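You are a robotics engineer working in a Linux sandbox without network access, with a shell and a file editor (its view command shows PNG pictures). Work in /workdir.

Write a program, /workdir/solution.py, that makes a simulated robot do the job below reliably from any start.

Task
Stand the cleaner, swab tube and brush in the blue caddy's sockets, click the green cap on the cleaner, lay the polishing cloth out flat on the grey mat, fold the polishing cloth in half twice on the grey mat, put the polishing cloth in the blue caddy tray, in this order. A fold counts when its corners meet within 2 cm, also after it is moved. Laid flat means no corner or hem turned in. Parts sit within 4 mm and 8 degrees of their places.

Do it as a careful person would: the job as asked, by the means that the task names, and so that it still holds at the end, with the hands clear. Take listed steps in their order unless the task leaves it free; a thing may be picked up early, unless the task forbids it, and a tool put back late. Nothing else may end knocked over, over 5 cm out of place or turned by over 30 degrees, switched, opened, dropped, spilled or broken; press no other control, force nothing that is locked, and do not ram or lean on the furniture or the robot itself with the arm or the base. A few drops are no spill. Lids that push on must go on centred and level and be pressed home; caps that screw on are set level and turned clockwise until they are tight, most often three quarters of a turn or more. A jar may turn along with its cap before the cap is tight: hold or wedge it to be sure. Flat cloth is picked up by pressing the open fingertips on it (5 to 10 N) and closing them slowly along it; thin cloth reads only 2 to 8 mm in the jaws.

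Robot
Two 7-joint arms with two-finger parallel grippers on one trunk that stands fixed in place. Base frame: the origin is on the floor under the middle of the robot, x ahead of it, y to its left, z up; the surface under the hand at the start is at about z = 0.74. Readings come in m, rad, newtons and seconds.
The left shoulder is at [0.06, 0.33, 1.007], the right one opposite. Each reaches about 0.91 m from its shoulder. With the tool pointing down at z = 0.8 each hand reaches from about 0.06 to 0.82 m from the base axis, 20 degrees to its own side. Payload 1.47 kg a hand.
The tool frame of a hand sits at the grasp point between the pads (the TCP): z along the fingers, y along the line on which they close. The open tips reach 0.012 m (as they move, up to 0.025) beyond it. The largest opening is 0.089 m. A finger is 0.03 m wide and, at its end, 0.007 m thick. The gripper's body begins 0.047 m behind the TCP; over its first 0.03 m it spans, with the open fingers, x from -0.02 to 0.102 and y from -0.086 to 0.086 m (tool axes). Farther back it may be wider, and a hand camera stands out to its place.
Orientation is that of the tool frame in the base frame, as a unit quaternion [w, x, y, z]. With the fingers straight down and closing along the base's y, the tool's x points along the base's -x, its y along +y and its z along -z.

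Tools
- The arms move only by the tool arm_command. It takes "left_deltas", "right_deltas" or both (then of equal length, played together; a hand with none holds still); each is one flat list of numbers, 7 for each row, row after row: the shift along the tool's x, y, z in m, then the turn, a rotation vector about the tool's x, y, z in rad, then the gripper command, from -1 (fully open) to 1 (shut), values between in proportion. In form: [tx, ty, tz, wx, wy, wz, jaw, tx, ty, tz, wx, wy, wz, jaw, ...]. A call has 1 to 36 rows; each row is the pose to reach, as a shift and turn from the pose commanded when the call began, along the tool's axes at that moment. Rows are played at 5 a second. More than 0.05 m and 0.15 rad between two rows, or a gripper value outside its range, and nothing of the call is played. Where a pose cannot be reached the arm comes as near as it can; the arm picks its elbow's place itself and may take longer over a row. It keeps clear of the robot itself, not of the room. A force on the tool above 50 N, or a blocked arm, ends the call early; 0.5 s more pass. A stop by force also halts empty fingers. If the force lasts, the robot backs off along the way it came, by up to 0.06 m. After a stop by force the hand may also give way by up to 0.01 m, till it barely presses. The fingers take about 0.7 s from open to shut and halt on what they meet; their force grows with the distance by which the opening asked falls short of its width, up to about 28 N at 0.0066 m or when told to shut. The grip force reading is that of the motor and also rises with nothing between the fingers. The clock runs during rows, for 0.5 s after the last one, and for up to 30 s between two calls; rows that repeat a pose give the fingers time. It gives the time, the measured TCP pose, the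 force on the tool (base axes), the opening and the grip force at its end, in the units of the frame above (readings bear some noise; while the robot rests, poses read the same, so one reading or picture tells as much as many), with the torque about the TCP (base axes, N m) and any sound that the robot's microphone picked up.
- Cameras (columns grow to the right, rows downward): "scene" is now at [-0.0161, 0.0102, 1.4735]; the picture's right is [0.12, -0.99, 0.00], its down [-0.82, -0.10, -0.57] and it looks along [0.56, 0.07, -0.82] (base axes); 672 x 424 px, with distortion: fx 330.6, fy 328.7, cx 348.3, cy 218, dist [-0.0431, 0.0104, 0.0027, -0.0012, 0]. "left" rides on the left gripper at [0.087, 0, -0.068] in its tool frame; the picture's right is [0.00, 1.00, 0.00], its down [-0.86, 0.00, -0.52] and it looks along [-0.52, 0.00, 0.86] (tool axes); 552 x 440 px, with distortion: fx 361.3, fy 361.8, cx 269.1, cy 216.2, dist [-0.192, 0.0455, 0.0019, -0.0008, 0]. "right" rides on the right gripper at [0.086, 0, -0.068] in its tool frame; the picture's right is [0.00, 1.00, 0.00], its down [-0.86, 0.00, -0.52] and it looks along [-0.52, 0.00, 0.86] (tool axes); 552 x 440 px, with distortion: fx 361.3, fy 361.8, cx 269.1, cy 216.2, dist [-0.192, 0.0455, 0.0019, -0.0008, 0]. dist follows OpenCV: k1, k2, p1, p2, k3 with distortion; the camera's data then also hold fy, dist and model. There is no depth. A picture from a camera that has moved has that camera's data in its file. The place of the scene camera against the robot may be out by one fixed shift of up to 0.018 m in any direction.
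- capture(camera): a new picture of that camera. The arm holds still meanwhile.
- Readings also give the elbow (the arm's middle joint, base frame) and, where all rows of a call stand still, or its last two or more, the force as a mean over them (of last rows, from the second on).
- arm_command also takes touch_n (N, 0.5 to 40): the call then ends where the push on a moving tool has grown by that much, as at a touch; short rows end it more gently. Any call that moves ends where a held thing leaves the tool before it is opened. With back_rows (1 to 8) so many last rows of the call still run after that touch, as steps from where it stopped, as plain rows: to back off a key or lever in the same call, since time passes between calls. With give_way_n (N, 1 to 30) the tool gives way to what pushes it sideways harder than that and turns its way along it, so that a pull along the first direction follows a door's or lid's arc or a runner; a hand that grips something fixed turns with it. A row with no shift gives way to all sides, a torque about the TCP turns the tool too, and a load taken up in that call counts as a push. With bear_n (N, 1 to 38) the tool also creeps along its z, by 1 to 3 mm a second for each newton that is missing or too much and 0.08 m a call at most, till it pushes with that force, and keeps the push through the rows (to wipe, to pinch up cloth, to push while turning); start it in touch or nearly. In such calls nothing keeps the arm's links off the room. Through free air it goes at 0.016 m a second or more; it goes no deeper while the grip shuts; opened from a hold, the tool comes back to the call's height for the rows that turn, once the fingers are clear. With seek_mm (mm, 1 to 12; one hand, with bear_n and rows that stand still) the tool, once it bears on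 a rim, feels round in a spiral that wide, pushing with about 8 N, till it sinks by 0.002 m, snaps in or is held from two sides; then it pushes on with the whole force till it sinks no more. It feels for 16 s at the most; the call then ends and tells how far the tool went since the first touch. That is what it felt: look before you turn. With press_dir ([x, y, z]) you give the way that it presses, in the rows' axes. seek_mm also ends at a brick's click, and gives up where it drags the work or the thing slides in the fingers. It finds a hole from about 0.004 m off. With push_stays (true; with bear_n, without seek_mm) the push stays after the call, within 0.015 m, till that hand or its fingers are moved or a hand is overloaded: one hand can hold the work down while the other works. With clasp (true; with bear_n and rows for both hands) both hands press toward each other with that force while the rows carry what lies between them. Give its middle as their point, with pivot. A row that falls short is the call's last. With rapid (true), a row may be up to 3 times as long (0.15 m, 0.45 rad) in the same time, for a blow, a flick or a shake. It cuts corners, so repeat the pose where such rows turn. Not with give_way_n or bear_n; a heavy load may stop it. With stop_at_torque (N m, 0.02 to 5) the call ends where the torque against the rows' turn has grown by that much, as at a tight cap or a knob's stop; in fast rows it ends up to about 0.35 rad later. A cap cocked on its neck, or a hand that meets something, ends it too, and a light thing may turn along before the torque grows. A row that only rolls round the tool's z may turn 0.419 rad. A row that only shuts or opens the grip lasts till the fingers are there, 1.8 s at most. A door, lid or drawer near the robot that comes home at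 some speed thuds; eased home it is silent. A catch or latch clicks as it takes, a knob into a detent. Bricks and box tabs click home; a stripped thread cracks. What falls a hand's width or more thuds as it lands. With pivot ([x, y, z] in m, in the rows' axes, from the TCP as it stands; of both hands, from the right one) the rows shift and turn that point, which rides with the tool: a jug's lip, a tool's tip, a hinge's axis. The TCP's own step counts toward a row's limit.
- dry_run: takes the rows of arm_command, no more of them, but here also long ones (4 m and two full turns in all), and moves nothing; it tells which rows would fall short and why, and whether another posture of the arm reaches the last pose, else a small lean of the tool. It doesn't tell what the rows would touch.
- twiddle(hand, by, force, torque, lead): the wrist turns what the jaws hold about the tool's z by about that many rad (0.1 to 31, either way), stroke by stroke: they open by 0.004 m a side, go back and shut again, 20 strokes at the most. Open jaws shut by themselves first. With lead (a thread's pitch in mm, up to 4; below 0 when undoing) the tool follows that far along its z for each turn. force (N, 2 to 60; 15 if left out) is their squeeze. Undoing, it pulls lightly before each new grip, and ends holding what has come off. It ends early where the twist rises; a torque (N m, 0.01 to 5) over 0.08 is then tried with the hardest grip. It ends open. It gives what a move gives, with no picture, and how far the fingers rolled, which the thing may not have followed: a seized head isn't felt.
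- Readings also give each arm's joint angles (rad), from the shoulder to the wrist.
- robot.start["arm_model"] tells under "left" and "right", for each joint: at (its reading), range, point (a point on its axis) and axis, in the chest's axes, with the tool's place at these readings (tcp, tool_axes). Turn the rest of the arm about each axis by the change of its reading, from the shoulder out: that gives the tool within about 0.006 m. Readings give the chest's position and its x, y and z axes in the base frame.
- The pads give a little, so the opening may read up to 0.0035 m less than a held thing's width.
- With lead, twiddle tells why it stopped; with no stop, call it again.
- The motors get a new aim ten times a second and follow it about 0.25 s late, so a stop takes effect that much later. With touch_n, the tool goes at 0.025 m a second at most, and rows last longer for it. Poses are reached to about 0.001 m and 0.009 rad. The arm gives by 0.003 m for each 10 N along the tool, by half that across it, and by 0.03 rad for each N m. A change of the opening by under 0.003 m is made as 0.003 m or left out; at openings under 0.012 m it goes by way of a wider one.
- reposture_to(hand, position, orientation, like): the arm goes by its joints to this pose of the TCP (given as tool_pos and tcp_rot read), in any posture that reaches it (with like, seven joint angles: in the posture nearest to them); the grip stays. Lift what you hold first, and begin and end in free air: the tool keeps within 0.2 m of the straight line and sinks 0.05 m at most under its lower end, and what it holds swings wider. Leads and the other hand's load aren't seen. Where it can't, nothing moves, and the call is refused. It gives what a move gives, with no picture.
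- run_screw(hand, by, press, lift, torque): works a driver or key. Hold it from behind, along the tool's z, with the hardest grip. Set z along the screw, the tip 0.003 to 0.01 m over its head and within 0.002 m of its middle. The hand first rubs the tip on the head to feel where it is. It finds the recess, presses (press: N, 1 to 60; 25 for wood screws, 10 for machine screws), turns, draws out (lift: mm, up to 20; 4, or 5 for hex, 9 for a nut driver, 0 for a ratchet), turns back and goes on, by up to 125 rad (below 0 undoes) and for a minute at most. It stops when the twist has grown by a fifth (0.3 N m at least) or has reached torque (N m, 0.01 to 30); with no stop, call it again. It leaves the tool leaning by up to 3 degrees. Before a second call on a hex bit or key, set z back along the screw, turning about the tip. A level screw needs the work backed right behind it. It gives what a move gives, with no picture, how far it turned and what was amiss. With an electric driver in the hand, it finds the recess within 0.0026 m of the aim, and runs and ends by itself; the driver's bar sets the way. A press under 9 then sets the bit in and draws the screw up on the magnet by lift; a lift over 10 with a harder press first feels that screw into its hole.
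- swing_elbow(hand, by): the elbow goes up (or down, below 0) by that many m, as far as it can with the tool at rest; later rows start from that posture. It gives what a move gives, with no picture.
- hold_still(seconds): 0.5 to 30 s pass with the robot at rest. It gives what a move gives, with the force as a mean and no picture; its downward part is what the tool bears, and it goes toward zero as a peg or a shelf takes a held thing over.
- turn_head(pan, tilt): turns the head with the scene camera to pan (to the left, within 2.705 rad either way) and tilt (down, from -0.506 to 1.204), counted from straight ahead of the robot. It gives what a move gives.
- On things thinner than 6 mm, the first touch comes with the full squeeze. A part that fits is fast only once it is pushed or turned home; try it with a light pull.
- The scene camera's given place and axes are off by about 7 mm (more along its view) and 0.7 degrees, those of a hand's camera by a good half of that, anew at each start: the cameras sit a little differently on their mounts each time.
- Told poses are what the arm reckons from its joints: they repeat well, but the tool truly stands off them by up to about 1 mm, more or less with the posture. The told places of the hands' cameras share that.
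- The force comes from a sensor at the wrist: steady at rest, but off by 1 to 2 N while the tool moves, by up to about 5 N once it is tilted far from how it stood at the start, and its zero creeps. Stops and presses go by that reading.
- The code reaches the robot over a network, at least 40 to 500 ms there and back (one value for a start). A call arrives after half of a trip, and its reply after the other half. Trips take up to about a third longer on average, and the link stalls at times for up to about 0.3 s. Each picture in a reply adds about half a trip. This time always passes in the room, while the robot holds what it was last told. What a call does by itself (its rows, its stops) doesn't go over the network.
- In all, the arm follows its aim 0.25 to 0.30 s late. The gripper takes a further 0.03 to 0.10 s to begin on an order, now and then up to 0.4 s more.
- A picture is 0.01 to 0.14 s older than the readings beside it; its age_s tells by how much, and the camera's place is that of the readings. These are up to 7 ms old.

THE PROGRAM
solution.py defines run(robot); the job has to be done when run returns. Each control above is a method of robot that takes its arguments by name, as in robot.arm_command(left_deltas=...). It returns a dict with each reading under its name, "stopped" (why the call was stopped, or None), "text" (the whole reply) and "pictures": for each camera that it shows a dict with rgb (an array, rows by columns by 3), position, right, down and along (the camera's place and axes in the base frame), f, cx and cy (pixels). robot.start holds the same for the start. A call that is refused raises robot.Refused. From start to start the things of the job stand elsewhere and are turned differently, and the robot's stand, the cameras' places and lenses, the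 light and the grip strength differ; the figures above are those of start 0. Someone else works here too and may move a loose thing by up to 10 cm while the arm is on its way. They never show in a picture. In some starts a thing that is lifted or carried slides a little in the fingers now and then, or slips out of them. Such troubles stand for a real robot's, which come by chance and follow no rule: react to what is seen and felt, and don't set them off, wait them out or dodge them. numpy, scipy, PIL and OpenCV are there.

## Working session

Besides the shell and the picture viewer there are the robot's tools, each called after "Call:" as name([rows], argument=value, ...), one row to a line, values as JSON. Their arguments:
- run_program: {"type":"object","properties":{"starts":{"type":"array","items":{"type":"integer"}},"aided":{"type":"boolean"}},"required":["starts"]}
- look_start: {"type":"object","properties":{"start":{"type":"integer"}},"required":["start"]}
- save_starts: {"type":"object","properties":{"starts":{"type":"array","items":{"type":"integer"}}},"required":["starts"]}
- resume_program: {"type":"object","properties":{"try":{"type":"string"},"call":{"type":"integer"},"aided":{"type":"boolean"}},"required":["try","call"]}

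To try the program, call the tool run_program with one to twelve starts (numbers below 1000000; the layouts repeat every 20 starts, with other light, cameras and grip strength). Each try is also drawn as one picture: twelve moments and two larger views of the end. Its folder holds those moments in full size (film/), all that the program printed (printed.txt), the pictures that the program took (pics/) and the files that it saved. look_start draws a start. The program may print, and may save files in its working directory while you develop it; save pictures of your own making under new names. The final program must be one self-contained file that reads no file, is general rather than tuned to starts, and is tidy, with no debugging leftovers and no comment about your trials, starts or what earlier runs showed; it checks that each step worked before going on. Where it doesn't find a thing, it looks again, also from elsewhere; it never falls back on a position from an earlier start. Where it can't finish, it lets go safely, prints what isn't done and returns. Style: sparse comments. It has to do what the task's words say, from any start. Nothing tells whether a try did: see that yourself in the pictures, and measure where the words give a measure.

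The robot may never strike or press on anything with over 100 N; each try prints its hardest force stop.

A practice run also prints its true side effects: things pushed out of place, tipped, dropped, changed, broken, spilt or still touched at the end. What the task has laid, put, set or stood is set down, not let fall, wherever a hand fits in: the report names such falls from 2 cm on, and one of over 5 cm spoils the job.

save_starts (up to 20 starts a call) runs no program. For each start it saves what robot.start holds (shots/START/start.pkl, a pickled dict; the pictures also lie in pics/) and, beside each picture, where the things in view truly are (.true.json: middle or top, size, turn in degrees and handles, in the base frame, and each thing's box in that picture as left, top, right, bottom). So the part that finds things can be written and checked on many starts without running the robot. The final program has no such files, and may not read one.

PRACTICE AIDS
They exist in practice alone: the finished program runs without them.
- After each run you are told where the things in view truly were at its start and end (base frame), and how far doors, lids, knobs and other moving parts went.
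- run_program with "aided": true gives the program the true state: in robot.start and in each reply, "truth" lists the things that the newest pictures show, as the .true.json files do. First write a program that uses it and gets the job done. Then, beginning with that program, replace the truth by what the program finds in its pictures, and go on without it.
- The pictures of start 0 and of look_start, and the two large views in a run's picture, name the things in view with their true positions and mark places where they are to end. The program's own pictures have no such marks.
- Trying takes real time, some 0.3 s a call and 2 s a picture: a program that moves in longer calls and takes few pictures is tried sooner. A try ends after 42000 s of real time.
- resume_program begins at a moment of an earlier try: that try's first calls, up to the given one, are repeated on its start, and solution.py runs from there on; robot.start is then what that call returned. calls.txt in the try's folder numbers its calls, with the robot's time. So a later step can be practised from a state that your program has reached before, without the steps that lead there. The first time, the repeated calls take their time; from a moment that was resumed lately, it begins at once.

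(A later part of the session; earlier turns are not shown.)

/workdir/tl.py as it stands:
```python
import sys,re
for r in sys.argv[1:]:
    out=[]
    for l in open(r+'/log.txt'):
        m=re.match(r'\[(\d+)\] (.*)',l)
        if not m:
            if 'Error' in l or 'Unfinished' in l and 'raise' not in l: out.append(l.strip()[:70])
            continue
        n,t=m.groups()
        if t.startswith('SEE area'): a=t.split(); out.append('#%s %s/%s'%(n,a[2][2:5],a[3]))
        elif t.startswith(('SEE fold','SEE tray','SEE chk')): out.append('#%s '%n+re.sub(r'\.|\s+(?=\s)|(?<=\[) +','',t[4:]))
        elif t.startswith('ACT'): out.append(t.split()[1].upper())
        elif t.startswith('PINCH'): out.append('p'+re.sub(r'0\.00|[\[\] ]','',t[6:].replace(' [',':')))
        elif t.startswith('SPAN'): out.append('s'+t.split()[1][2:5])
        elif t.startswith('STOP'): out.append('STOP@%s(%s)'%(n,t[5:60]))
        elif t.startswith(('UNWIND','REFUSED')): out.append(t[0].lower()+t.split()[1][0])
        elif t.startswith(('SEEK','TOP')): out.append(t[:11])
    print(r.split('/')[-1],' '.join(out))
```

Call:
run_program(starts=[200,201,202,203,204,205,208,209,210,212,216,217], aided=true)

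```text
start 200: the program ran to its end; ended at 966 s after 311 calls; force stops 0; side effects: none; picture: runs/051_start200/film.png
truly, at the start (base frame, m): screen cleaner middle [0.37, -0.151, 0.791], turned -142.0 degrees; swab tube middle [0.369, -0.209, 0.779], turned -95.0 degrees; dust brush middle [0.379, -0.258, 0.79], turned -109.0 degrees; cleaner cap middle [0.378, -0.349, 0.754], turned -97.0 degrees; polishing cloth middle [0.536, 0.263, 0.756], its own corners [[0.495, 0.224, 0.741], [0.555, 0.179, 0.755], [0.592, 0.328, 0.743], [0.468, 0.287, 0.741]], 27% lying open; grey mat top [0.52, 0.04, 0.74], turned -90.0 degrees; blue caddy tray top [0.525, -0.265, 0.744], turned -90.0 degrees; cleaning caddy middle [0.553, -0.265, 0.756], turned -90.0 degrees; dead battery middle [0.416, 0.438, 0.742], turned -90.0 degrees; bench supply middle [0.546, -0.53, 0.81], turned -90.0 degrees; smartphone cover middle [0.435, 0.52, 0.744], turned -90.0 degrees
truly, at the end (base frame, m): screen cleaner middle [0.65, -0.202, 0.795], turned 131.0 degrees; swab tube middle [0.65, -0.271, 0.783], turned 81.0 degrees; dust brush middle [0.65, -0.333, 0.794], turned -130.0 degrees; cleaner cap middle [0.65, -0.202, 0.837], turned -98.0 degrees; polishing cloth middle [0.519, -0.263, 0.748], its own corners [[0.59, -0.19, 0.753], [0.585, -0.189, 0.751], [0.583, -0.188, 0.75], [0.585, -0.194, 0.748]], 26% lying open; grey mat top [0.52, 0.04, 0.74], turned -90.0 degrees; blue caddy tray top [0.522, -0.268, 0.744], turned -90.0 degrees; dead battery middle [0.416, 0.438, 0.742], turned -90.0 degrees; smartphone cover middle [0.435, 0.52, 0.744], turned -90.0 degrees; bench supply middle [0.546, -0.53, 0.81], turned -90.0 degrees; cleaning caddy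 middle [0.55, -0.268, 0.756], turned -90.0 degrees; coil plate middle [0.555, 0.52, 0.743], turned -90.0 degrees; red test lead middle [0.38, -0.566, 0.743]; black test lead middle [0.275, -0.566, 0.743]; connector bracket middle [0.625, 0.52, 0.742], turned -90.0 degrees; new battery middle [0.426, 0.775, 0.754], turned -90.0 degrees

start 201: the program ran to its end; ended at 800 s after 247 calls; force stops 0; side effects: none; picture: runs/051_start201/film.png
truly, at the start (base frame, m): screen cleaner middle [0.389, -0.087, 0.791], turned -120.0 degrees; swab tube middle [0.37, -0.373, 0.779], turned -76.0 degrees; dust brush middle [0.379, -0.427, 0.79], turned -94.0 degrees; cleaner cap middle [0.375, -0.236, 0.754], turned -48.0 degrees; polishing cloth middle [0.466, 0.209, 0.756], its own corners [[0.438, 0.166, 0.741], [0.502, 0.129, 0.755], [0.539, 0.319, 0.741], [0.4, 0.211, 0.743]], 27% lying open; grey mat top [0.52, -0.01, 0.74], turned -90.0 degrees; blue caddy tray top [0.525, -0.315, 0.744], turned -90.0 degrees; cleaning caddy middle [0.553, -0.315, 0.756], turned -90.0 degrees; bench supply middle [0.545, -0.58, 0.81], turned -90.0 degrees; dead battery middle [0.417, 0.388, 0.742], turned -90.0 degrees; red test lead middle [0.38, -0.617, 0.743]
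truly, at the end (base frame, m): screen cleaner middle [0.65, -0.235, 0.795], turned -120.0 degrees; swab tube middle [0.653, -0.304, 0.783], turned 101.0 degrees; dust brush middle [0.655, -0.367, 0.794], turned -93.0 degrees; cleaner cap middle [0.65, -0.235, 0.837], turned -36.0 degrees; polishing cloth middle [0.524, -0.304, 0.748], its own corners [[0.594, -0.231, 0.753], [0.593, -0.235, 0.745], [0.592, -0.231, 0.746], [0.591, -0.228, 0.747]], 25% lying open; grey mat top [0.52, -0.01, 0.74], turned -90.0 degrees; blue caddy tray top [0.525, -0.305, 0.744], turned -88.0 degrees; dead battery middle [0.417, 0.388, 0.742], turned -90.0 degrees; smartphone cover middle [0.435, 0.47, 0.744], turned -90.0 degrees; bench supply middle [0.545, -0.58, 0.81], turned -90.0 degrees; cleaning caddy middle [0.553, -0.304, 0.756], turned -88.0 degrees; coil plate middle [0.555, 0.47, 0.743], turned -90.0 degrees; red test lead middle [0.38, -0.617, 0.743]; black test lead middle [0.275, -0.616, 0.743]; connector bracket middle [0.625, 0.47, 0.742], turned -90.0 degrees; new battery middle [0.427, 0.725, 0.754], turned -90.0 degrees

start 202: the program ran to its end; ended at 913 s after 322 calls; force stops 0; side effects: none; picture: runs/051_start202/film.png
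truly, at the start (base frame, m): screen cleaner middle [0.334, -0.077, 0.791], turned -174.0 degrees; swab tube middle [0.319, 0.024, 0.779], turned 59.0 degrees; dust brush middle [0.353, -0.272, 0.79], turned -119.0 degrees; cleaner cap middle [0.386, -0.15, 0.754], turned 160.0 degrees; polishing cloth middle [0.481, 0.357, 0.756], its own corners [[0.452, 0.328, 0.741], [0.505, 0.28, 0.752], [0.574, 0.447, 0.741], [0.433, 0.388, 0.741]], 25% lying open; grey mat top [0.52, 0.14, 0.74], turned -90.0 degrees; blue caddy tray top [0.525, -0.165, 0.744], turned -90.0 degrees; cleaning caddy middle [0.553, -0.165, 0.756], turned -90.0 degrees; bench supply middle [0.545, -0.43, 0.81], turned -90.0 degrees; dead battery middle [0.417, 0.538, 0.742], turned -90.0 degrees
truly, at the end (base frame, m): screen cleaner middle [0.653, -0.099, 0.795], turned -160.0 degrees; swab tube middle [0.653, -0.168, 0.783], turned 35.0 degrees; dust brush middle [0.653, -0.231, 0.794], turned -118.0 degrees; cleaner cap middle [0.653, -0.099, 0.837], turned 145.0 degrees; polishing cloth middle [0.576, 0.196, 0.747], its own corners [[0.679, 0.259, 0.759], [0.629, 0.087, 0.741], [0.429, 0.083, 0.741], [0.497, 0.35, 0.741]], 64% lying open; grey mat top [0.52, 0.14, 0.74], turned -90.0 degrees; blue caddy tray top [0.525, -0.165, 0.744], turned -90.0 degrees; dead battery middle [0.417, 0.538, 0.742], turned -90.0 degrees; smartphone cover middle [0.435, 0.62, 0.744], turned -90.0 degrees; bench supply middle [0.545, -0.43, 0.81], turned -90.0 degrees; cleaning caddy middle [0.553, -0.165, 0.756], turned -90.0 degrees; coil plate middle [0.555, 0.62, 0.743], turned -90.0 degrees; red test lead middle [0.38, -0.467, 0.743]; black test lead middle [0.275, -0.466, 0.743]; connector bracket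 middle [0.625, 0.62, 0.742], turned -90.0 degrees; new battery middle [0.427, 0.875, 0.754], turned -90.0 degrees
Stopped, because the cloth is not laid flat. Not done: lay the cloth flat, fold it twice and put it in the tray.

start 203: the program ran to its end; ended at 662 s after 224 calls; force stops 0; side effects: none; picture: runs/051_start203/film.png
truly, at the start (base frame, m): screen cleaner middle [0.314, -0.329, 0.791], turned 24.0 degrees; swab tube middle [0.331, -0.442, 0.779], turned 94.0 degrees; dust brush middle [0.327, -0.396, 0.79], turned -88.0 degrees; cleaner cap middle [0.274, -0.435, 0.754], turned 124.0 degrees; polishing cloth middle [0.501, 0.234, 0.756], its own corners [[0.453, 0.215, 0.741], [0.491, 0.149, 0.754], [0.616, 0.293, 0.741], [0.463, 0.289, 0.741]], 26% lying open; grey mat top [0.47, -0.01, 0.74], turned -90.0 degrees; blue caddy tray top [0.475, -0.315, 0.744], turned -90.0 degrees; cleaning caddy middle [0.503, -0.315, 0.756], turned -90.0 degrees; bench supply middle [0.496, -0.58, 0.81], turned -90.0 degrees; red test lead middle [0.33, -0.616, 0.743]
truly, at the end (base frame, m): screen cleaner middle [0.603, -0.249, 0.795], turned -62.0 degrees; swab tube middle [0.604, -0.317, 0.783], turned 60.0 degrees; dust brush middle [0.604, -0.381, 0.794], turned 167.0 degrees; cleaner cap middle [0.603, -0.249, 0.837], turned 129.0 degrees; polishing cloth middle [0.477, -0.31, 0.748], its own corners [[0.544, -0.234, 0.746], [0.546, -0.238, 0.749], [0.546, -0.244, 0.745], [0.541, -0.234, 0.745]], 26% lying open; grey mat top [0.47, -0.01, 0.74], turned -90.0 degrees; blue caddy tray top [0.475, -0.315, 0.744], turned -90.0 degrees; dead battery middle [0.366, 0.388, 0.742], turned -90.0 degrees; smartphone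 cover middle [0.385, 0.47, 0.744], turned -90.0 degrees; bench supply middle [0.496, -0.58, 0.81], turned -90.0 degrees; cleaning caddy middle [0.503, -0.315, 0.756], turned -90.0 degrees; coil plate middle [0.505, 0.47, 0.743], turned -90.0 degrees; connector bracket middle [0.575, 0.47, 0.742], turned -90.0 degrees; red test lead middle [0.33, -0.616, 0.743]; black test lead middle [0.225, -0.616, 0.743]; new battery middle [0.376, 0.725, 0.754], turned -90.0 degrees

start 204: the program ran to its end; ended at 647 s after 214 calls; force stops 0; side effects: none; picture: runs/051_start204/film.png
truly, at the start (base frame, m): screen cleaner middle [0.359, -0.248, 0.791], turned 18.0 degrees; swab tube middle [0.355, -0.167, 0.779], turned -74.0 degrees; dust brush middle [0.331, -0.349, 0.79], turned -80.0 degrees; cleaner cap middle [0.369, -0.305, 0.754], turned 9.0 degrees; polishing cloth middle [0.563, 0.292, 0.757], its own corners [[0.515, 0.271, 0.741], [0.558, 0.207, 0.742], [0.631, 0.34, 0.741], [0.508, 0.336, 0.741]], 25% lying open; grey mat top [0.52, 0.04, 0.74], turned -90.0 degrees; blue caddy tray top [0.525, -0.265, 0.744], turned -90.0 degrees; cleaning caddy middle [0.553, -0.265, 0.756], turned -90.0 degrees; bench supply middle [0.545, -0.53, 0.81], turned -90.0 degrees; red test lead middle [0.38, -0.567, 0.743]; bench meter middle [0.55, -0.7, 0.79], turned -90.0 degrees
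truly, at the end (base frame, m): screen cleaner middle [0.651, -0.201, 0.795], turned -49.0 degrees; swab tube middle [0.651, -0.27, 0.783], turned -67.0 degrees; dust brush middle [0.652, -0.332, 0.794], turned -46.0 degrees; cleaner cap middle [0.651, -0.201, 0.837], turned 5.0 degrees; polishing cloth middle [0.525, -0.264, 0.748], its own corners [[0.595, -0.191, 0.749], [0.592, -0.192, 0.747], [0.596, -0.199, 0.745], [0.596, -0.195, 0.75]], 25% lying open; grey mat top [0.52, 0.04, 0.74], turned -90.0 degrees; blue caddy tray top [0.523, -0.267, 0.744], turned -90.0 degrees; dead battery middle [0.417, 0.438, 0.742], turned -90.0 degrees; smartphone cover middle [0.435, 0.52, 0.744], turned -90.0 degrees; bench supply middle [0.545, -0.53, 0.81], turned -90.0 degrees; cleaning caddy middle [0.551, -0.267, 0.756], turned -90.0 degrees; coil plate middle [0.555, 0.52, 0.743], turned -90.0 degrees; red test lead middle [0.38, -0.567, 0.743]; black test lead middle [0.275, -0.566, 0.743]; connector bracket middle [0.625, 0.52, 0.742], turned -90.0 degrees; new battery middle [0.427, 0.775, 0.754], turned -90.0 degrees

start 205: the program ran to its end; ended at 923 s after 281 calls; force stops 0; side effects: none; picture: runs/051_start205/film.png
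truly, at the start (base frame, m): screen cleaner middle [0.325, -0.28, 0.791], turned -158.0 degrees; swab tube middle [0.302, -0.218, 0.779], turned -124.0 degrees; dust brush middle [0.33, -0.348, 0.79], turned -97.0 degrees; cleaner cap middle [0.314, -0.416, 0.754], turned 96.0 degrees; polishing cloth middle [0.446, 0.241, 0.756], its own corners [[0.394, 0.224, 0.741], [0.415, 0.157, 0.748], [0.576, 0.285, 0.741], [0.393, 0.288, 0.741]], 29% lying open; grey mat top [0.47, -0.01, 0.74], turned -90.0 degrees; blue caddy tray top [0.475, -0.315, 0.744], turned -90.0 degrees; cleaning caddy middle [0.503, -0.315, 0.756], turned -90.0 degrees; bench supply middle [0.496, -0.58, 0.81], turned -90.0 degrees; dead battery middle [0.366, 0.388, 0.742], turned -90.0 degrees
truly, at the end (base frame, m): screen cleaner middle [0.603, -0.249, 0.795], turned -107.0 degrees; swab tube middle [0.604, -0.318, 0.783], turned -124.0 degrees; dust brush middle [0.603, -0.38, 0.794], turned -115.0 degrees; cleaner cap middle [0.603, -0.249, 0.837], turned 37.0 degrees; polishing cloth middle [0.477, -0.309, 0.748], its own corners [[0.547, -0.236, 0.748], [0.547, -0.237, 0.746], [0.549, -0.245, 0.745], [0.541, -0.242, 0.759]], 26% lying open; grey mat top [0.47, -0.01, 0.74], turned -90.0 degrees; blue caddy tray top [0.475, -0.314, 0.744], turned -90.0 degrees; dead battery middle [0.366, 0.388, 0.742], turned -90.0 degrees; smartphone cover middle [0.385, 0.47, 0.744], turned -90.0 degrees; bench supply middle [0.496, -0.58, 0.81], turned -90.0 degrees; cleaning caddy middle [0.503, -0.314, 0.756], turned -90.0 degrees; coil plate middle [0.505, 0.47, 0.743], turned -90.0 degrees; connector bracket middle [0.575, 0.47, 0.742], turned -90.0 degrees; red test lead middle [0.33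, -0.616, 0.743]; black test lead middle [0.225, -0.616, 0.743]; new battery middle [0.376, 0.725, 0.754], turned -90.0 degrees

start 208: the program ran to its end; ended at 673 s after 225 calls; force stops 0; side effects: none; picture: runs/051_start208/film.png
truly, at the start (base frame, m): screen cleaner middle [0.36, -0.214, 0.791], turned -105.0 degrees; swab tube middle [0.37, -0.386, 0.779], turned -115.0 degrees; dust brush middle [0.391, -0.314, 0.79], turned -104.0 degrees; cleaner cap middle [0.335, -0.276, 0.754], turned -22.0 degrees; polishing cloth middle [0.533, 0.274, 0.757], its own corners [[0.48, 0.249, 0.741], [0.52, 0.183, 0.76], [0.663, 0.321, 0.741], [0.492, 0.326, 0.759]], 28% lying open; grey mat top [0.52, 0.04, 0.74], turned -90.0 degrees; blue caddy tray top [0.525, -0.265, 0.744], turned -90.0 degrees; cleaning caddy middle [0.553, -0.265, 0.756], turned -90.0 degrees; bench supply middle [0.546, -0.53, 0.81], turned -90.0 degrees; dead battery middle [0.416, 0.438, 0.742], turned -90.0 degrees
truly, at the end (base frame, m): screen cleaner middle [0.653, -0.198, 0.795], turned -161.0 degrees; swab tube middle [0.653, -0.267, 0.783], turned -115.0 degrees; dust brush middle [0.654, -0.33, 0.794], turned -146.0 degrees; cleaner cap middle [0.653, -0.198, 0.837], turned -73.0 degrees; polishing cloth middle [0.523, -0.262, 0.748], its own corners [[0.592, -0.187, 0.749], [0.59, -0.19, 0.758], [0.591, -0.195, 0.747], [0.587, -0.186, 0.747]], 26% lying open; grey mat top [0.52, 0.04, 0.74], turned -90.0 degrees; blue caddy tray top [0.526, -0.265, 0.744], turned -90.0 degrees; dead battery middle [0.416, 0.438, 0.742], turned -90.0 degrees; smartphone cover middle [0.435, 0.52, 0.744], turned -90.0 degrees; bench supply middle [0.546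, -0.53, 0.81], turned -90.0 degrees; cleaning caddy middle [0.554, -0.264, 0.756], turned -90.0 degrees; coil plate middle [0.555, 0.52, 0.743], turned -90.0 degrees; red test lead middle [0.38, -0.566, 0.743]; black test lead middle [0.275, -0.566, 0.743]; connector bracket middle [0.625, 0.52, 0.742], turned -90.0 degrees; new battery middle [0.426, 0.775, 0.754], turned -90.0 degrees

start 209: the program ran to its end; ended at 837 s after 264 calls; force stops 0; side effects: none; picture: runs/051_start209/film.png
truly, at the start (base frame, m): screen cleaner middle [0.386, -0.17, 0.791], turned -119.0 degrees; swab tube middle [0.34, -0.36, 0.779], turned 8.0 degrees; dust brush middle [0.347, -0.302, 0.79], turned -75.0 degrees; cleaner cap middle [0.37, -0.23, 0.754], turned 20.0 degrees; polishing cloth middle [0.462, 0.274, 0.757], its own corners [[0.43, 0.241, 0.741], [0.48, 0.194, 0.757], [0.569, 0.355, 0.741], [0.412, 0.306, 0.744]], 26% lying open; grey mat top [0.52, 0.04, 0.74], turned -90.0 degrees; blue caddy tray top [0.525, -0.265, 0.744], turned -90.0 degrees; cleaning caddy middle [0.553, -0.265, 0.756], turned -90.0 degrees; bench supply middle [0.546, -0.53, 0.81], turned -90.0 degrees; dead battery middle [0.416, 0.438, 0.742], turned -90.0 degrees; red test lead middle [0.38, -0.566, 0.743]
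truly, at the end (base frame, m): screen cleaner middle [0.648, -0.189, 0.795], turned 170.0 degrees; swab tube middle [0.648, -0.258, 0.783], turned 11.0 degrees; dust brush middle [0.647, -0.321, 0.794], turned -75.0 degrees; cleaner cap middle [0.648, -0.189, 0.837], turned 35.0 degrees; polishing cloth middle [0.52, -0.251, 0.748], its own corners [[0.593, -0.186, 0.746], [0.589, -0.184, 0.758], [0.591, -0.178, 0.749], [0.591, -0.18, 0.747]], 27% lying open; grey mat top [0.52, 0.04, 0.74], turned -90.0 degrees; blue caddy tray top [0.52, -0.254, 0.744], turned -91.0 degrees; dead battery middle [0.416, 0.438, 0.742], turned -90.0 degrees; smartphone cover middle [0.435, 0.52, 0.744], turned -90.0 degrees; bench supply middle [0.546, -0.53, 0.81], turned -90.0 degrees; cleaning caddy middle [0.548, -0.254, 0.756], turned -91.0 degrees; coil plate middle [0.555, 0.52, 0.743], turned -90.0 degrees; red test lead middle [0.38, -0.566, 0.743]; black test lead middle [0.275, -0.566, 0.743]; connector bracket middle [0.625, 0.52, 0.742], turned -90.0 degrees; new battery middle [0.426, 0.775, 0.754], turned -90.0 degrees

start 210: the program ran to its end; ended at 917 s after 285 calls; force stops 0; side effects: none; picture: runs/051_start210/film.png
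truly, at the start (base frame, m): screen cleaner middle [0.313, -0.189, 0.791], turned -40.0 degrees; swab tube middle [0.374, -0.369, 0.779], turned -124.0 degrees; dust brush middle [0.374, -0.463, 0.79], turned -110.0 degrees; cleaner cap middle [0.351, -0.26, 0.754], turned -159.0 degrees; polishing cloth middle [0.486, 0.166, 0.757], its own corners [[0.439, 0.134, 0.741], [0.491, 0.079, 0.754], [0.604, 0.237, 0.741], [0.433, 0.212, 0.741]], 28% lying open; grey mat top [0.52, -0.06, 0.74], turned -90.0 degrees; blue caddy tray top [0.525, -0.365, 0.744], turned -90.0 degrees; dead battery middle [0.416, 0.338, 0.742], turned -90.0 degrees; cleaning caddy middle [0.553, -0.365, 0.756], turned -90.0 degrees; smartphone cover middle [0.435, 0.42, 0.744], turned -90.0 degrees; coil plate middle [0.555, 0.42, 0.743], turned -90.0 degrees; connector bracket middle [0.625, 0.42, 0.742], turned -90.0 degrees
truly, at the end (base frame, m): screen cleaner middle [0.653, -0.298, 0.795], turned -12.0 degrees; swab tube middle [0.653, -0.367, 0.783], turned -99.0 degrees; dust brush middle [0.654, -0.429, 0.794], turned -109.0 degrees; cleaner cap middle [0.653, -0.298, 0.837], turned -179.0 degrees; polishing cloth middle [0.528, -0.361, 0.748], its own corners [[0.605, -0.299, 0.746], [0.595, -0.295, 0.753], [0.596, -0.289, 0.748], [0.6, -0.29, 0.748]], 26% lying open; grey mat top [0.52, -0.06, 0.74], turned -90.0 degrees; blue caddy tray top [0.525, -0.364, 0.744], turned -90.0 degrees; dead battery middle [0.416, 0.338, 0.742], turned -90.0 degrees; smartphone cover middle [0.435, 0.42, 0.744], turned -90.0 degrees; bench supply middle [0.546, -0.63, 0.81], turned -90.0 degrees; cleaning caddy middle [0.553, -0.364, 0.756], turned -90.0 degrees; coil plate middle [0.555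, 0.42, 0.743], turned -90.0 degrees; red test lead middle [0.38, -0.666, 0.743]; black test lead middle [0.275, -0.666, 0.743]; connector bracket middle [0.625, 0.42, 0.742], turned -90.0 degrees

start 212: the program ran to its end; ended at 840 s after 276 calls; force stops 0; side effects: none; picture: runs/051_start212/film.png
truly, at the start (base frame, m): screen cleaner middle [0.412, -0.252, 0.791], turned -108.0 degrees; swab tube middle [0.41, -0.394, 0.779], turned -85.0 degrees; dust brush middle [0.439, -0.466, 0.79], turned -92.0 degrees; cleaner cap middle [0.419, -0.32, 0.754], turned -71.0 degrees; polishing cloth middle [0.569, 0.145, 0.756], its own corners [[0.523, 0.128, 0.741], [0.561, 0.062, 0.753], [0.688, 0.193, 0.741], [0.523, 0.198, 0.741]], 28% lying open; grey mat top [0.57, -0.06, 0.74], turned -90.0 degrees; blue caddy tray top [0.575, -0.365, 0.744], turned -90.0 degrees; dead battery middle [0.466, 0.338, 0.742], turned -90.0 degrees; cleaning caddy middle [0.603, -0.365, 0.756], turned -90.0 degrees; smartphone cover middle [0.485, 0.42, 0.744], turned -90.0 degrees
truly, at the end (base frame, m): screen cleaner middle [0.703, -0.298, 0.795], turned 171.0 degrees; swab tube middle [0.703, -0.367, 0.783], turned -78.0 degrees; dust brush middle [0.704, -0.43, 0.794], turned -97.0 degrees; cleaner cap middle [0.703, -0.298, 0.837], turned -73.0 degrees; polishing cloth middle [0.579, -0.361, 0.748], its own corners [[0.649, -0.294, 0.745], [0.646, -0.288, 0.748], [0.649, -0.288, 0.749], [0.65, -0.29, 0.75]], 27% lying open; grey mat top [0.57, -0.06, 0.74], turned -90.0 degrees; blue caddy tray top [0.575, -0.364, 0.744], turned -90.0 degrees; dead battery middle [0.466, 0.338, 0.742], turned -90.0 degrees; smartphone cover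 middle [0.485, 0.42, 0.744], turned -90.0 degrees; bench supply middle [0.596, -0.63, 0.81], turned -90.0 degrees; black test lead middle [0.325, -0.666, 0.743]; red test lead middle [0.43, -0.666, 0.743]; cleaning caddy middle [0.603, -0.364, 0.756], turned -90.0 degrees; coil plate middle [0.605, 0.42, 0.743], turned -90.0 degrees; connector bracket middle [0.675, 0.42, 0.742], turned -90.0 degrees

start 216: the program ran to its end; ended at 725 s after 235 calls; force stops 0; side effects: none; picture: runs/051_start216/film.png
truly, at the start (base frame, m): screen cleaner middle [0.325, -0.229, 0.791], turned -148.0 degrees; swab tube middle [0.385, -0.298, 0.779], turned -95.0 degrees; dust brush middle [0.368, -0.363, 0.79], turned -102.0 degrees; cleaner cap middle [0.32, -0.323, 0.754], turned -164.0 degrees; polishing cloth middle [0.554, 0.275, 0.757], its own corners [[0.495, 0.247, 0.741], [0.53, 0.18, 0.749], [0.641, 0.332, 0.741], [0.504, 0.343, 0.765]], 32% lying open; grey mat top [0.52, 0.04, 0.74], turned -90.0 degrees; blue caddy tray top [0.525, -0.265, 0.744], turned -90.0 degrees; cleaning caddy middle [0.553, -0.265, 0.756], turned -90.0 degrees; bench supply middle [0.546, -0.53, 0.81], turned -90.0 degrees; dead battery middle [0.416, 0.438, 0.742], turned -90.0 degrees
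truly, at the end (base frame, m): screen cleaner middle [0.653, -0.199, 0.795], turned -147.0 degrees; swab tube middle [0.653, -0.267, 0.783], turned 123.0 degrees; dust brush middle [0.653, -0.33, 0.794], turned -149.0 degrees; cleaner cap middle [0.653, -0.199, 0.838], turned -139.0 degrees; polishing cloth middle [0.524, -0.261, 0.748], its own corners [[0.593, -0.188, 0.749], [0.594, -0.189, 0.751], [0.593, -0.194, 0.745], [0.589, -0.187, 0.746]], 26% lying open; grey mat top [0.52, 0.04, 0.74], turned -90.0 degrees; blue caddy tray top [0.525, -0.265, 0.744], turned -90.0 degrees; dead battery middle [0.416, 0.438, 0.742], turned -90.0 degrees; smartphone cover middle [0.435, 0.52, 0.744], turned -90.0 degrees; bench supply middle [0.546, -0.53, 0.81], turned -90.0 degrees; cleaning caddy middle [0.553, -0.265, 0.756], turned -90.0 degrees; coil plate middle [0.555, 0.52, 0.743], turned -90.0 degrees; red test lead middle [0.38, -0.566, 0.743]; black test lead middle [0.275, -0.566, 0.743]; connector bracket middle [0.625, 0.52, 0.742], turned -90.0 degrees; new battery middle [0.426, 0.775, 0.754], turned -90.0 degrees

start 217: the program ran to its end; ended at 692 s after 220 calls; force stops 0; side effects: none; picture: runs/051_start217/film.png
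truly, at the start (base frame, m): screen cleaner middle [0.342, -0.255, 0.791], turned -141.0 degrees; swab tube middle [0.389, -0.398, 0.779], turned 104.0 degrees; dust brush middle [0.336, -0.435, 0.79], turned -92.0 degrees; cleaner cap middle [0.344, -0.329, 0.754], turned -74.0 degrees; polishing cloth middle [0.574, 0.15, 0.758], its own corners [[0.52, 0.123, 0.741], [0.585, 0.059, 0.752], [0.663, 0.223, 0.741], [0.529, 0.188, 0.743]], 26% lying open; grey mat top [0.52, -0.06, 0.74], turned -90.0 degrees; blue caddy tray top [0.525, -0.365, 0.744], turned -90.0 degrees; cleaning caddy middle [0.553, -0.365, 0.756], turned -90.0 degrees; bench supply middle [0.546, -0.63, 0.81], turned -90.0 degrees; red test lead middle [0.38, -0.666, 0.743]; dead battery middle [0.416, 0.338, 0.742], turned -90.0 degrees; smartphone cover middle [0.435, 0.42, 0.744], turned -90.0 degrees; coil plate middle [0.555, 0.42, 0.743], turned -90.0 degrees
truly, at the end (base frame, m): screen cleaner middle [0.649, -0.291, 0.795], turned 153.0 degrees; swab tube middle [0.65, -0.36, 0.783], turned 123.0 degrees; dust brush middle [0.649, -0.423, 0.794], turned -92.0 degrees; cleaner cap middle [0.649, -0.291, 0.837], turned -125.0 degrees; polishing cloth middle [0.518, -0.352, 0.748], its own corners [[0.587, -0.276, 0.747], [0.586, -0.281, 0.749], [0.586, -0.282, 0.745], [0.583, -0.277, 0.745]], 26% lying open; grey mat top [0.52, -0.06, 0.74], turned -90.0 degrees; blue caddy tray top [0.521, -0.357, 0.744], turned -90.0 degrees; dead battery middle [0.416, 0.338, 0.742], turned -90.0 degrees; smartphone cover middle [0.435, 0.42, 0.744], turned -90.0 degrees; bench supply middle [0.546, -0.63, 0.81], turned -90.0 degrees; cleaning caddy middle [0.549, -0.357, 0.756], turned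 -90.0 degrees; coil plate middle [0.555, 0.42, 0.743], turned -90.0 degrees; red test lead middle [0.38, -0.666, 0.743]; black test lead middle [0.275, -0.666, 0.743]; connector bracket middle [0.625, 0.42, 0.742], turned -90.0 degrees; new battery middle [0.426, 0.675, 0.754], turned -90.0 degrees
```

```bash
cd /workdir; python tl.py runs/051_*; python tmp/off.py runs/051_* | sed 's/| hem [-0-9,]* //g; s/| pivot[^|]*//'
```

```text
051_start200 SEEK 9.9999 #110 023/0.27 OPEN p0:32 p0:16 s230 #127 038/0.44 OPEN p1:29 p0:23 s188 #148 024/0.29 OPEN p0:23 p0:29 s203 #167 023/0.27 OPEN p0:36 p0:2 s291 ur #188 031/0.37 OPEN p0:36 p0:2 s253 #205 052/0.61 HEM p0:23,23 s261 #215 072/0.82 WIPE #221 074/0.85 WIPE #227 074/0.85 HEM p0:08,2 s261 #237 087/1.0 SHIFT #242 087/1.0 UNCURL #254 087/1.0 p0:23,23 s248 #266 fold1 G10 150x299 a441 c5 p0:44 #273 fold-tent G10 171x277 a393 c4 pzip:48 pzip:44 pzip:52 pmid:56 pend:4 #298 fold2 G13 153x154 a228 c14 pshut:4 pscoop:4 pin:4 #310 tray G8 152x153 a227 c4
051_start201 ur SEEK 0.0023 SEEK -0.000 #112 023/0.27 OPEN p0:23 p0:23 s228 ur #131 044/0.53 OPEN p0:23 p0:23 s227 #148 068/0.78 WIPE #154 074/0.86 WIPE #160 074/0.85 HEM p0:23,23 s253 #170 073/0.84 WIPE ur #178 086/0.98 UNCURL #190 086/0.99 p0:27,23 s248 #202 fold1 G10 150x298 a441 c4 p0:43 #209 fold-tent G9 171x281 a393 c6 pzip:43 pzip:39 pzip:39 pmid:39 pend:35 #234 fold2 G11 150x155 a225 c12 pshut:43 pscoop:43 pin:43 #246 tray G9 150x152 a223 c5
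051_start202 ul #111 022/0.25 OPEN p0:24 p1:29 s222 #131 047/0.55 OPEN p0:24 p0:73 s235 #148 055/0.64 OPEN p0:24 p0:24 s238 #165 050/0.58 HEM p0:2,24 s169 #175 060/0.69 HEM p0:24,24 s222 ur #187 061/0.71 OPEN p0:33 STOP@194(pinch False) #199 035/0.4 OPEN p0:4 p0:33 s260 #216 036/0.43 OPEN p0:35 STOP@223(pinch False) #228 024/0.28 OPEN p0:33 STOP@235(pinch False) #240 028/0.34 OPEN p0:33 STOP@247(pinch False) #252 032/0.37 OPEN p0:4 p0:35 s231 #269 026/0.31 OPEN p0:4 p0:24 s228 #286 047/0.55 OPEN p0:29 STOP@293(pinch False) #298 029/0.35 OPEN p2:2 p0:29 s229 ur #321 056/0.64
051_start203 ur #111 022/0.26 OPEN p0:23 p0:36 s257 ur #130 048/0.57 HEM p0:23,23 s185 #140 072/0.83 WIPE #146 085/0.98 SMOOTH #155 086/1.0 UNCURL #167 087/1.0 p0:23,23 s250 #179 fold1 G5 149x299 a440 c3 p0:36 #186 fold-tent G5 168x273 a387 c6 pzip:44 pzip:39 pzip:52 pmid:39 pend:39 #211 fold2 G13 151x154 a227 c8 pshut:39 pscoop:39 pin:39 #223 tray G11 151x155 a226 c8
051_start204 ur SEEK 0.0 [- SEEK -0.000 #112 021/0.25 OPEN p0:36 p0:23 s216 #129 046/0.54 HEM p0:23,23 s254 #139 072/0.84 WIPE #145 086/0.99 UNCURL #157 087/0.98 p0:23,23 s249 #169 fold1 G7 151x298 a441 c4 p0:4 #176 fold-tent G7 173x280 a395 c5 pzip:44 pzip:4 pzip:44 pmid:4 pend:4 #201 fold2 G13 151x154 a226 c7 pshut:44 pscoop:44 pin:44 #213 tray G9 150x152 a223 c6
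051_start205 #122 025/0.29 OPEN p0:29 p0:23 s215 #139 042/0.5 OPEN p0:2 p0:29 s233 #158 036/0.42 OPEN p1:23 p0:23 s272 ur #179 049/0.56 HEM p1:23,2 s183 #192 062/0.72 HEM p0:23,23 s253 ur #204 072/0.82 WIPE #210 084/0.96 UNCURL #222 086/0.98 p0:23,23 s242 #234 fold1 G14 150x298 a439 c5 ul p0:43 #243 fold-tent G13 171x278 a392 c14 pzip:43 pzip:41 pzip:35 pmid:43 pend:43 #268 fold2 G16 149x152 a221 c3 pshut:43 pscoop:43 pin:43 #280 tray G16 148x151 a221 c5
051_start208 SEEK 0.0010 #110 024/0.28 OPEN p0:31 p1:25 s233 #129 064/0.74 HEM p0:25,25 s253 #139 068/0.78 WIPE #145 078/0.9 WIPE #151 086/0.99 SHIFT #156 086/0.98 UNCURL #168 087/0.99 p0:25,25 s248 #180 fold1 G9 150x302 a443 c3 p0:4 #187 fold-tent G10 168x275 a391 c3 pzip:47 pzip:43 pzip:4 pmid:47 pend:43 #212 fold2 G13 151x153 a226 c9 pshut:4 pscoop:4 pin:4 #224 tray G12 150x154 a225 c4
051_start209 SEEK -9.999 SEEK -0.000 #111 022/0.26 OPEN p0:29 STOP@115(fell short) STOP@117(fell short) p1:26 s252 ul #134 037/0.45 OPEN p1:26 p0:64 s253 #153 048/0.56 HEM p0:26,16 s206 #163 068/0.78 WIPE #169 071/0.82 WIPE #175 073/0.84 HEM ul p0:26,26 s253 #187 073/0.85 WIPE #193 086/0.99 UNCURL ur #207 087/1.0 p0:26,26 s246 #219 fold1 G11 150x298 a440 c3 p0:67 #226 fold-tent G12 169x284 a400 c3 pzip:45 pzip:38 pzip:48 pmid:38 pend:38 #251 fold2 G12 149x154 a225 c5 pshut:38 pscoop:38 pin:38 #263 tray G13 149x152 a223 c6
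051_start210 ur SEEK 0.0001 #112 024/0.28 OPEN p0:29 p1:47 s234 ur #133 046/0.55 HEM p0:29,25 s216 #143 044/0.51 OPEN p0:32 p0:32 s231 #162 026/0.32 OPEN p0:32 p0:4 s255 ur #183 032/0.39 OPEN p0:25 p0:22 s233 #200 052/0.6 HEM p0:25,29 s257 #210 072/0.82 WIPE #216 084/0.97 UNCURL #228 084/0.97 p0:25,25 s246 #240 fold1 G10 151x299 a442 c4 p0:4 #247 fold-tent G8 169x280 a394 c5 pzip:43 pzip:4 pzip:43 pmid:4 pend:4 #272 fold2 G16 154x155 a227 c18 pshut:43 pscoop:4 pin:4 #284 tray G14 151x154 a224 c16
051_start212 ur SEEK -0.000 #112 023/0.28 OPEN ul p0:24 p0:31 s236 #131 044/0.52 OPEN p0:24 p0:2 s224 #148 038/0.46 OPEN p0:41 p0:68 s236 ur #167 044/0.52 HEM p0:2,24 s172 #177 067/0.78 WIPE #185 083/0.96 SMOOTH #194 084/0.98 SHIFT ur #201 084/0.98 WIPE #207 085/0.99 UNCURL #219 085/0.99 p0:24,24 s251 #231 fold1 G5 148x300 a436 c3 p0:54 #238 fold-tent G5 165x279 a392 c3 pzip:44 pzip:41 pzip:48 pmid:41 pend:41 #263 fold2 G6 150x152 a222 c8 pshut:51 pscoop:48 pin:48 #275 tray G7 148x153 a222 c5
051_start216 TOP 0.00099 #113 027/0.32 OPEN p0:23 STOP@117(fell short) STOP@119(fell short) p0:2 s243 ul #134 043/0.51 OPEN p0:23 p0:0.0109 s227 #151 070/0.81 WIPE #159 085/0.98 SHIFT ur #166 086/0.98 UNCURL #178 087/0.98 p0:23,23 s247 #190 fold1 G7 149x299 a440 c4 p0:51 #197 fold-tent G6 167x274 a395 c3 pzip:43 pzip:39 pzip:47 pmid:39 pend:39 #222 fold2 G10 151x153 a225 c7 pshut:39 pscoop:39 pin:39 #234 tray G8 151x151 a223 c4
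051_start217 ur SEEK -0.000 #114 023/0.26 OPEN ul p0:24 p0:24 s248 #133 051/0.6 HEM p0:24,24 s260 #143 073/0.84 WIPE ur #151 087/0.99 UNCURL #163 087/0.99 p0:24,24 s253 #175 fold1 G11 150x302 a444 c5 p0:44 #182 fold-tent G9 170x280 a395 c6 pzip:44 pzip:4 pzip:48 pmid:44 pend:4 #207 fold2 G10 150x155 a228 c4 pshut:28 pscoop:24 pin:24 #219 tray G6 150x154 a225 c4

200 old1 10,-2 | tent 9,-2 | strai 7,2 b1 g11/11 | fold2 8,5 b2 g12/12 | scoop 8,6 b1 g11/11 | in 6,1 b1 g7/8 | tray 6,1 b1 g7/8 | 
201 old1 3,-1 | tent 3,-1 | strai 6,4 b-3 g9/9 | fold2 6,6 b-4 g10/10 | scoop 6,5 b-4 g10/10 | in 4,3 b-3 g7/8 | tray 4,3 b-3 g7/9 | 
203 old1 0,3 | tent 1,2 | strai 10,0 b0 g11/11 | fold2 11,5 b0 g12/12 | scoop 11,4 b0 g12/12 | in 10,4 b0 g11/11 | tray 10,4 b0 g11/11 | 
204 old1 -2,6 | tent -3,5 | strai 11,0 b-1 g12/13 | fold2 12,4 b-1 g13/13 | scoop 12,4 b0 g13/13 | in 7,3 b0 g8/8 | tray 7,4 b-1 g8/9 | 
205 old1 1,8 | tent 1,7 | strai 11,4 b-1 g12/16 | fold2 11,5 b-1 g12/15 | scoop 12,7 b-1 g13/15 | in 8,7 b-1 g9/16 | tray 8,6 b-1 g9/16 | 
208 old1 -1,4 | tent 0,4 | strai 9,3 b1 g10/12 | fold2 9,5 b2 g10/13 | scoop 10,4 b2 g10/12 | in 10,4 b2 g10/12 | tray 10,3 b2 g10/12 | 
209 old1 0,5 | tent 1,6 | strai 8,4 b-1 g9/11 | fold2 7,7 b-2 g9/12 | scoop 8,7 b-2 g10/11 | in 6,8 b-2 g8/12 | tray 6,7 b-2 g8/12 | 
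210 old1 -5,8 | tent -5,6 | strai 10,6 b-2 g15/15 | fold2 10,8 b-2 g16/16 | scoop 10,8 b-2 g15/15 | in 8,6 b-2 g13/13 | tray 9,6 b-1 g13/13 | 
212 old1 -3,3 | tent -3,2 | strai 5,2 b-1 g6/6 | fold2 5,3 b0 g5/6 | scoop 5,4 b-1 g6/6 | in 6,2 b0 g6/7 | tray 6,2 b0 g6/7 | 
216 old1 1,4 | tent 1,3 | strai 8,2 b0 g9/9 | fold2 9,4 b0 g10/10 | scoop 9,4 b0 g10/10 | in 6,1 b0 g7/7 | tray 7,1 b1 g8/8 | 
217 old1 -3,10 | tent -3,8 | strai 8,6 b-1 g9/9 | fold2 8,8 b0 g9/10 | scoop 9,8 b0 g10/10 | in 5,6 b-1 g6/7 | tray 5,5 b-1 g6/6 | 
```

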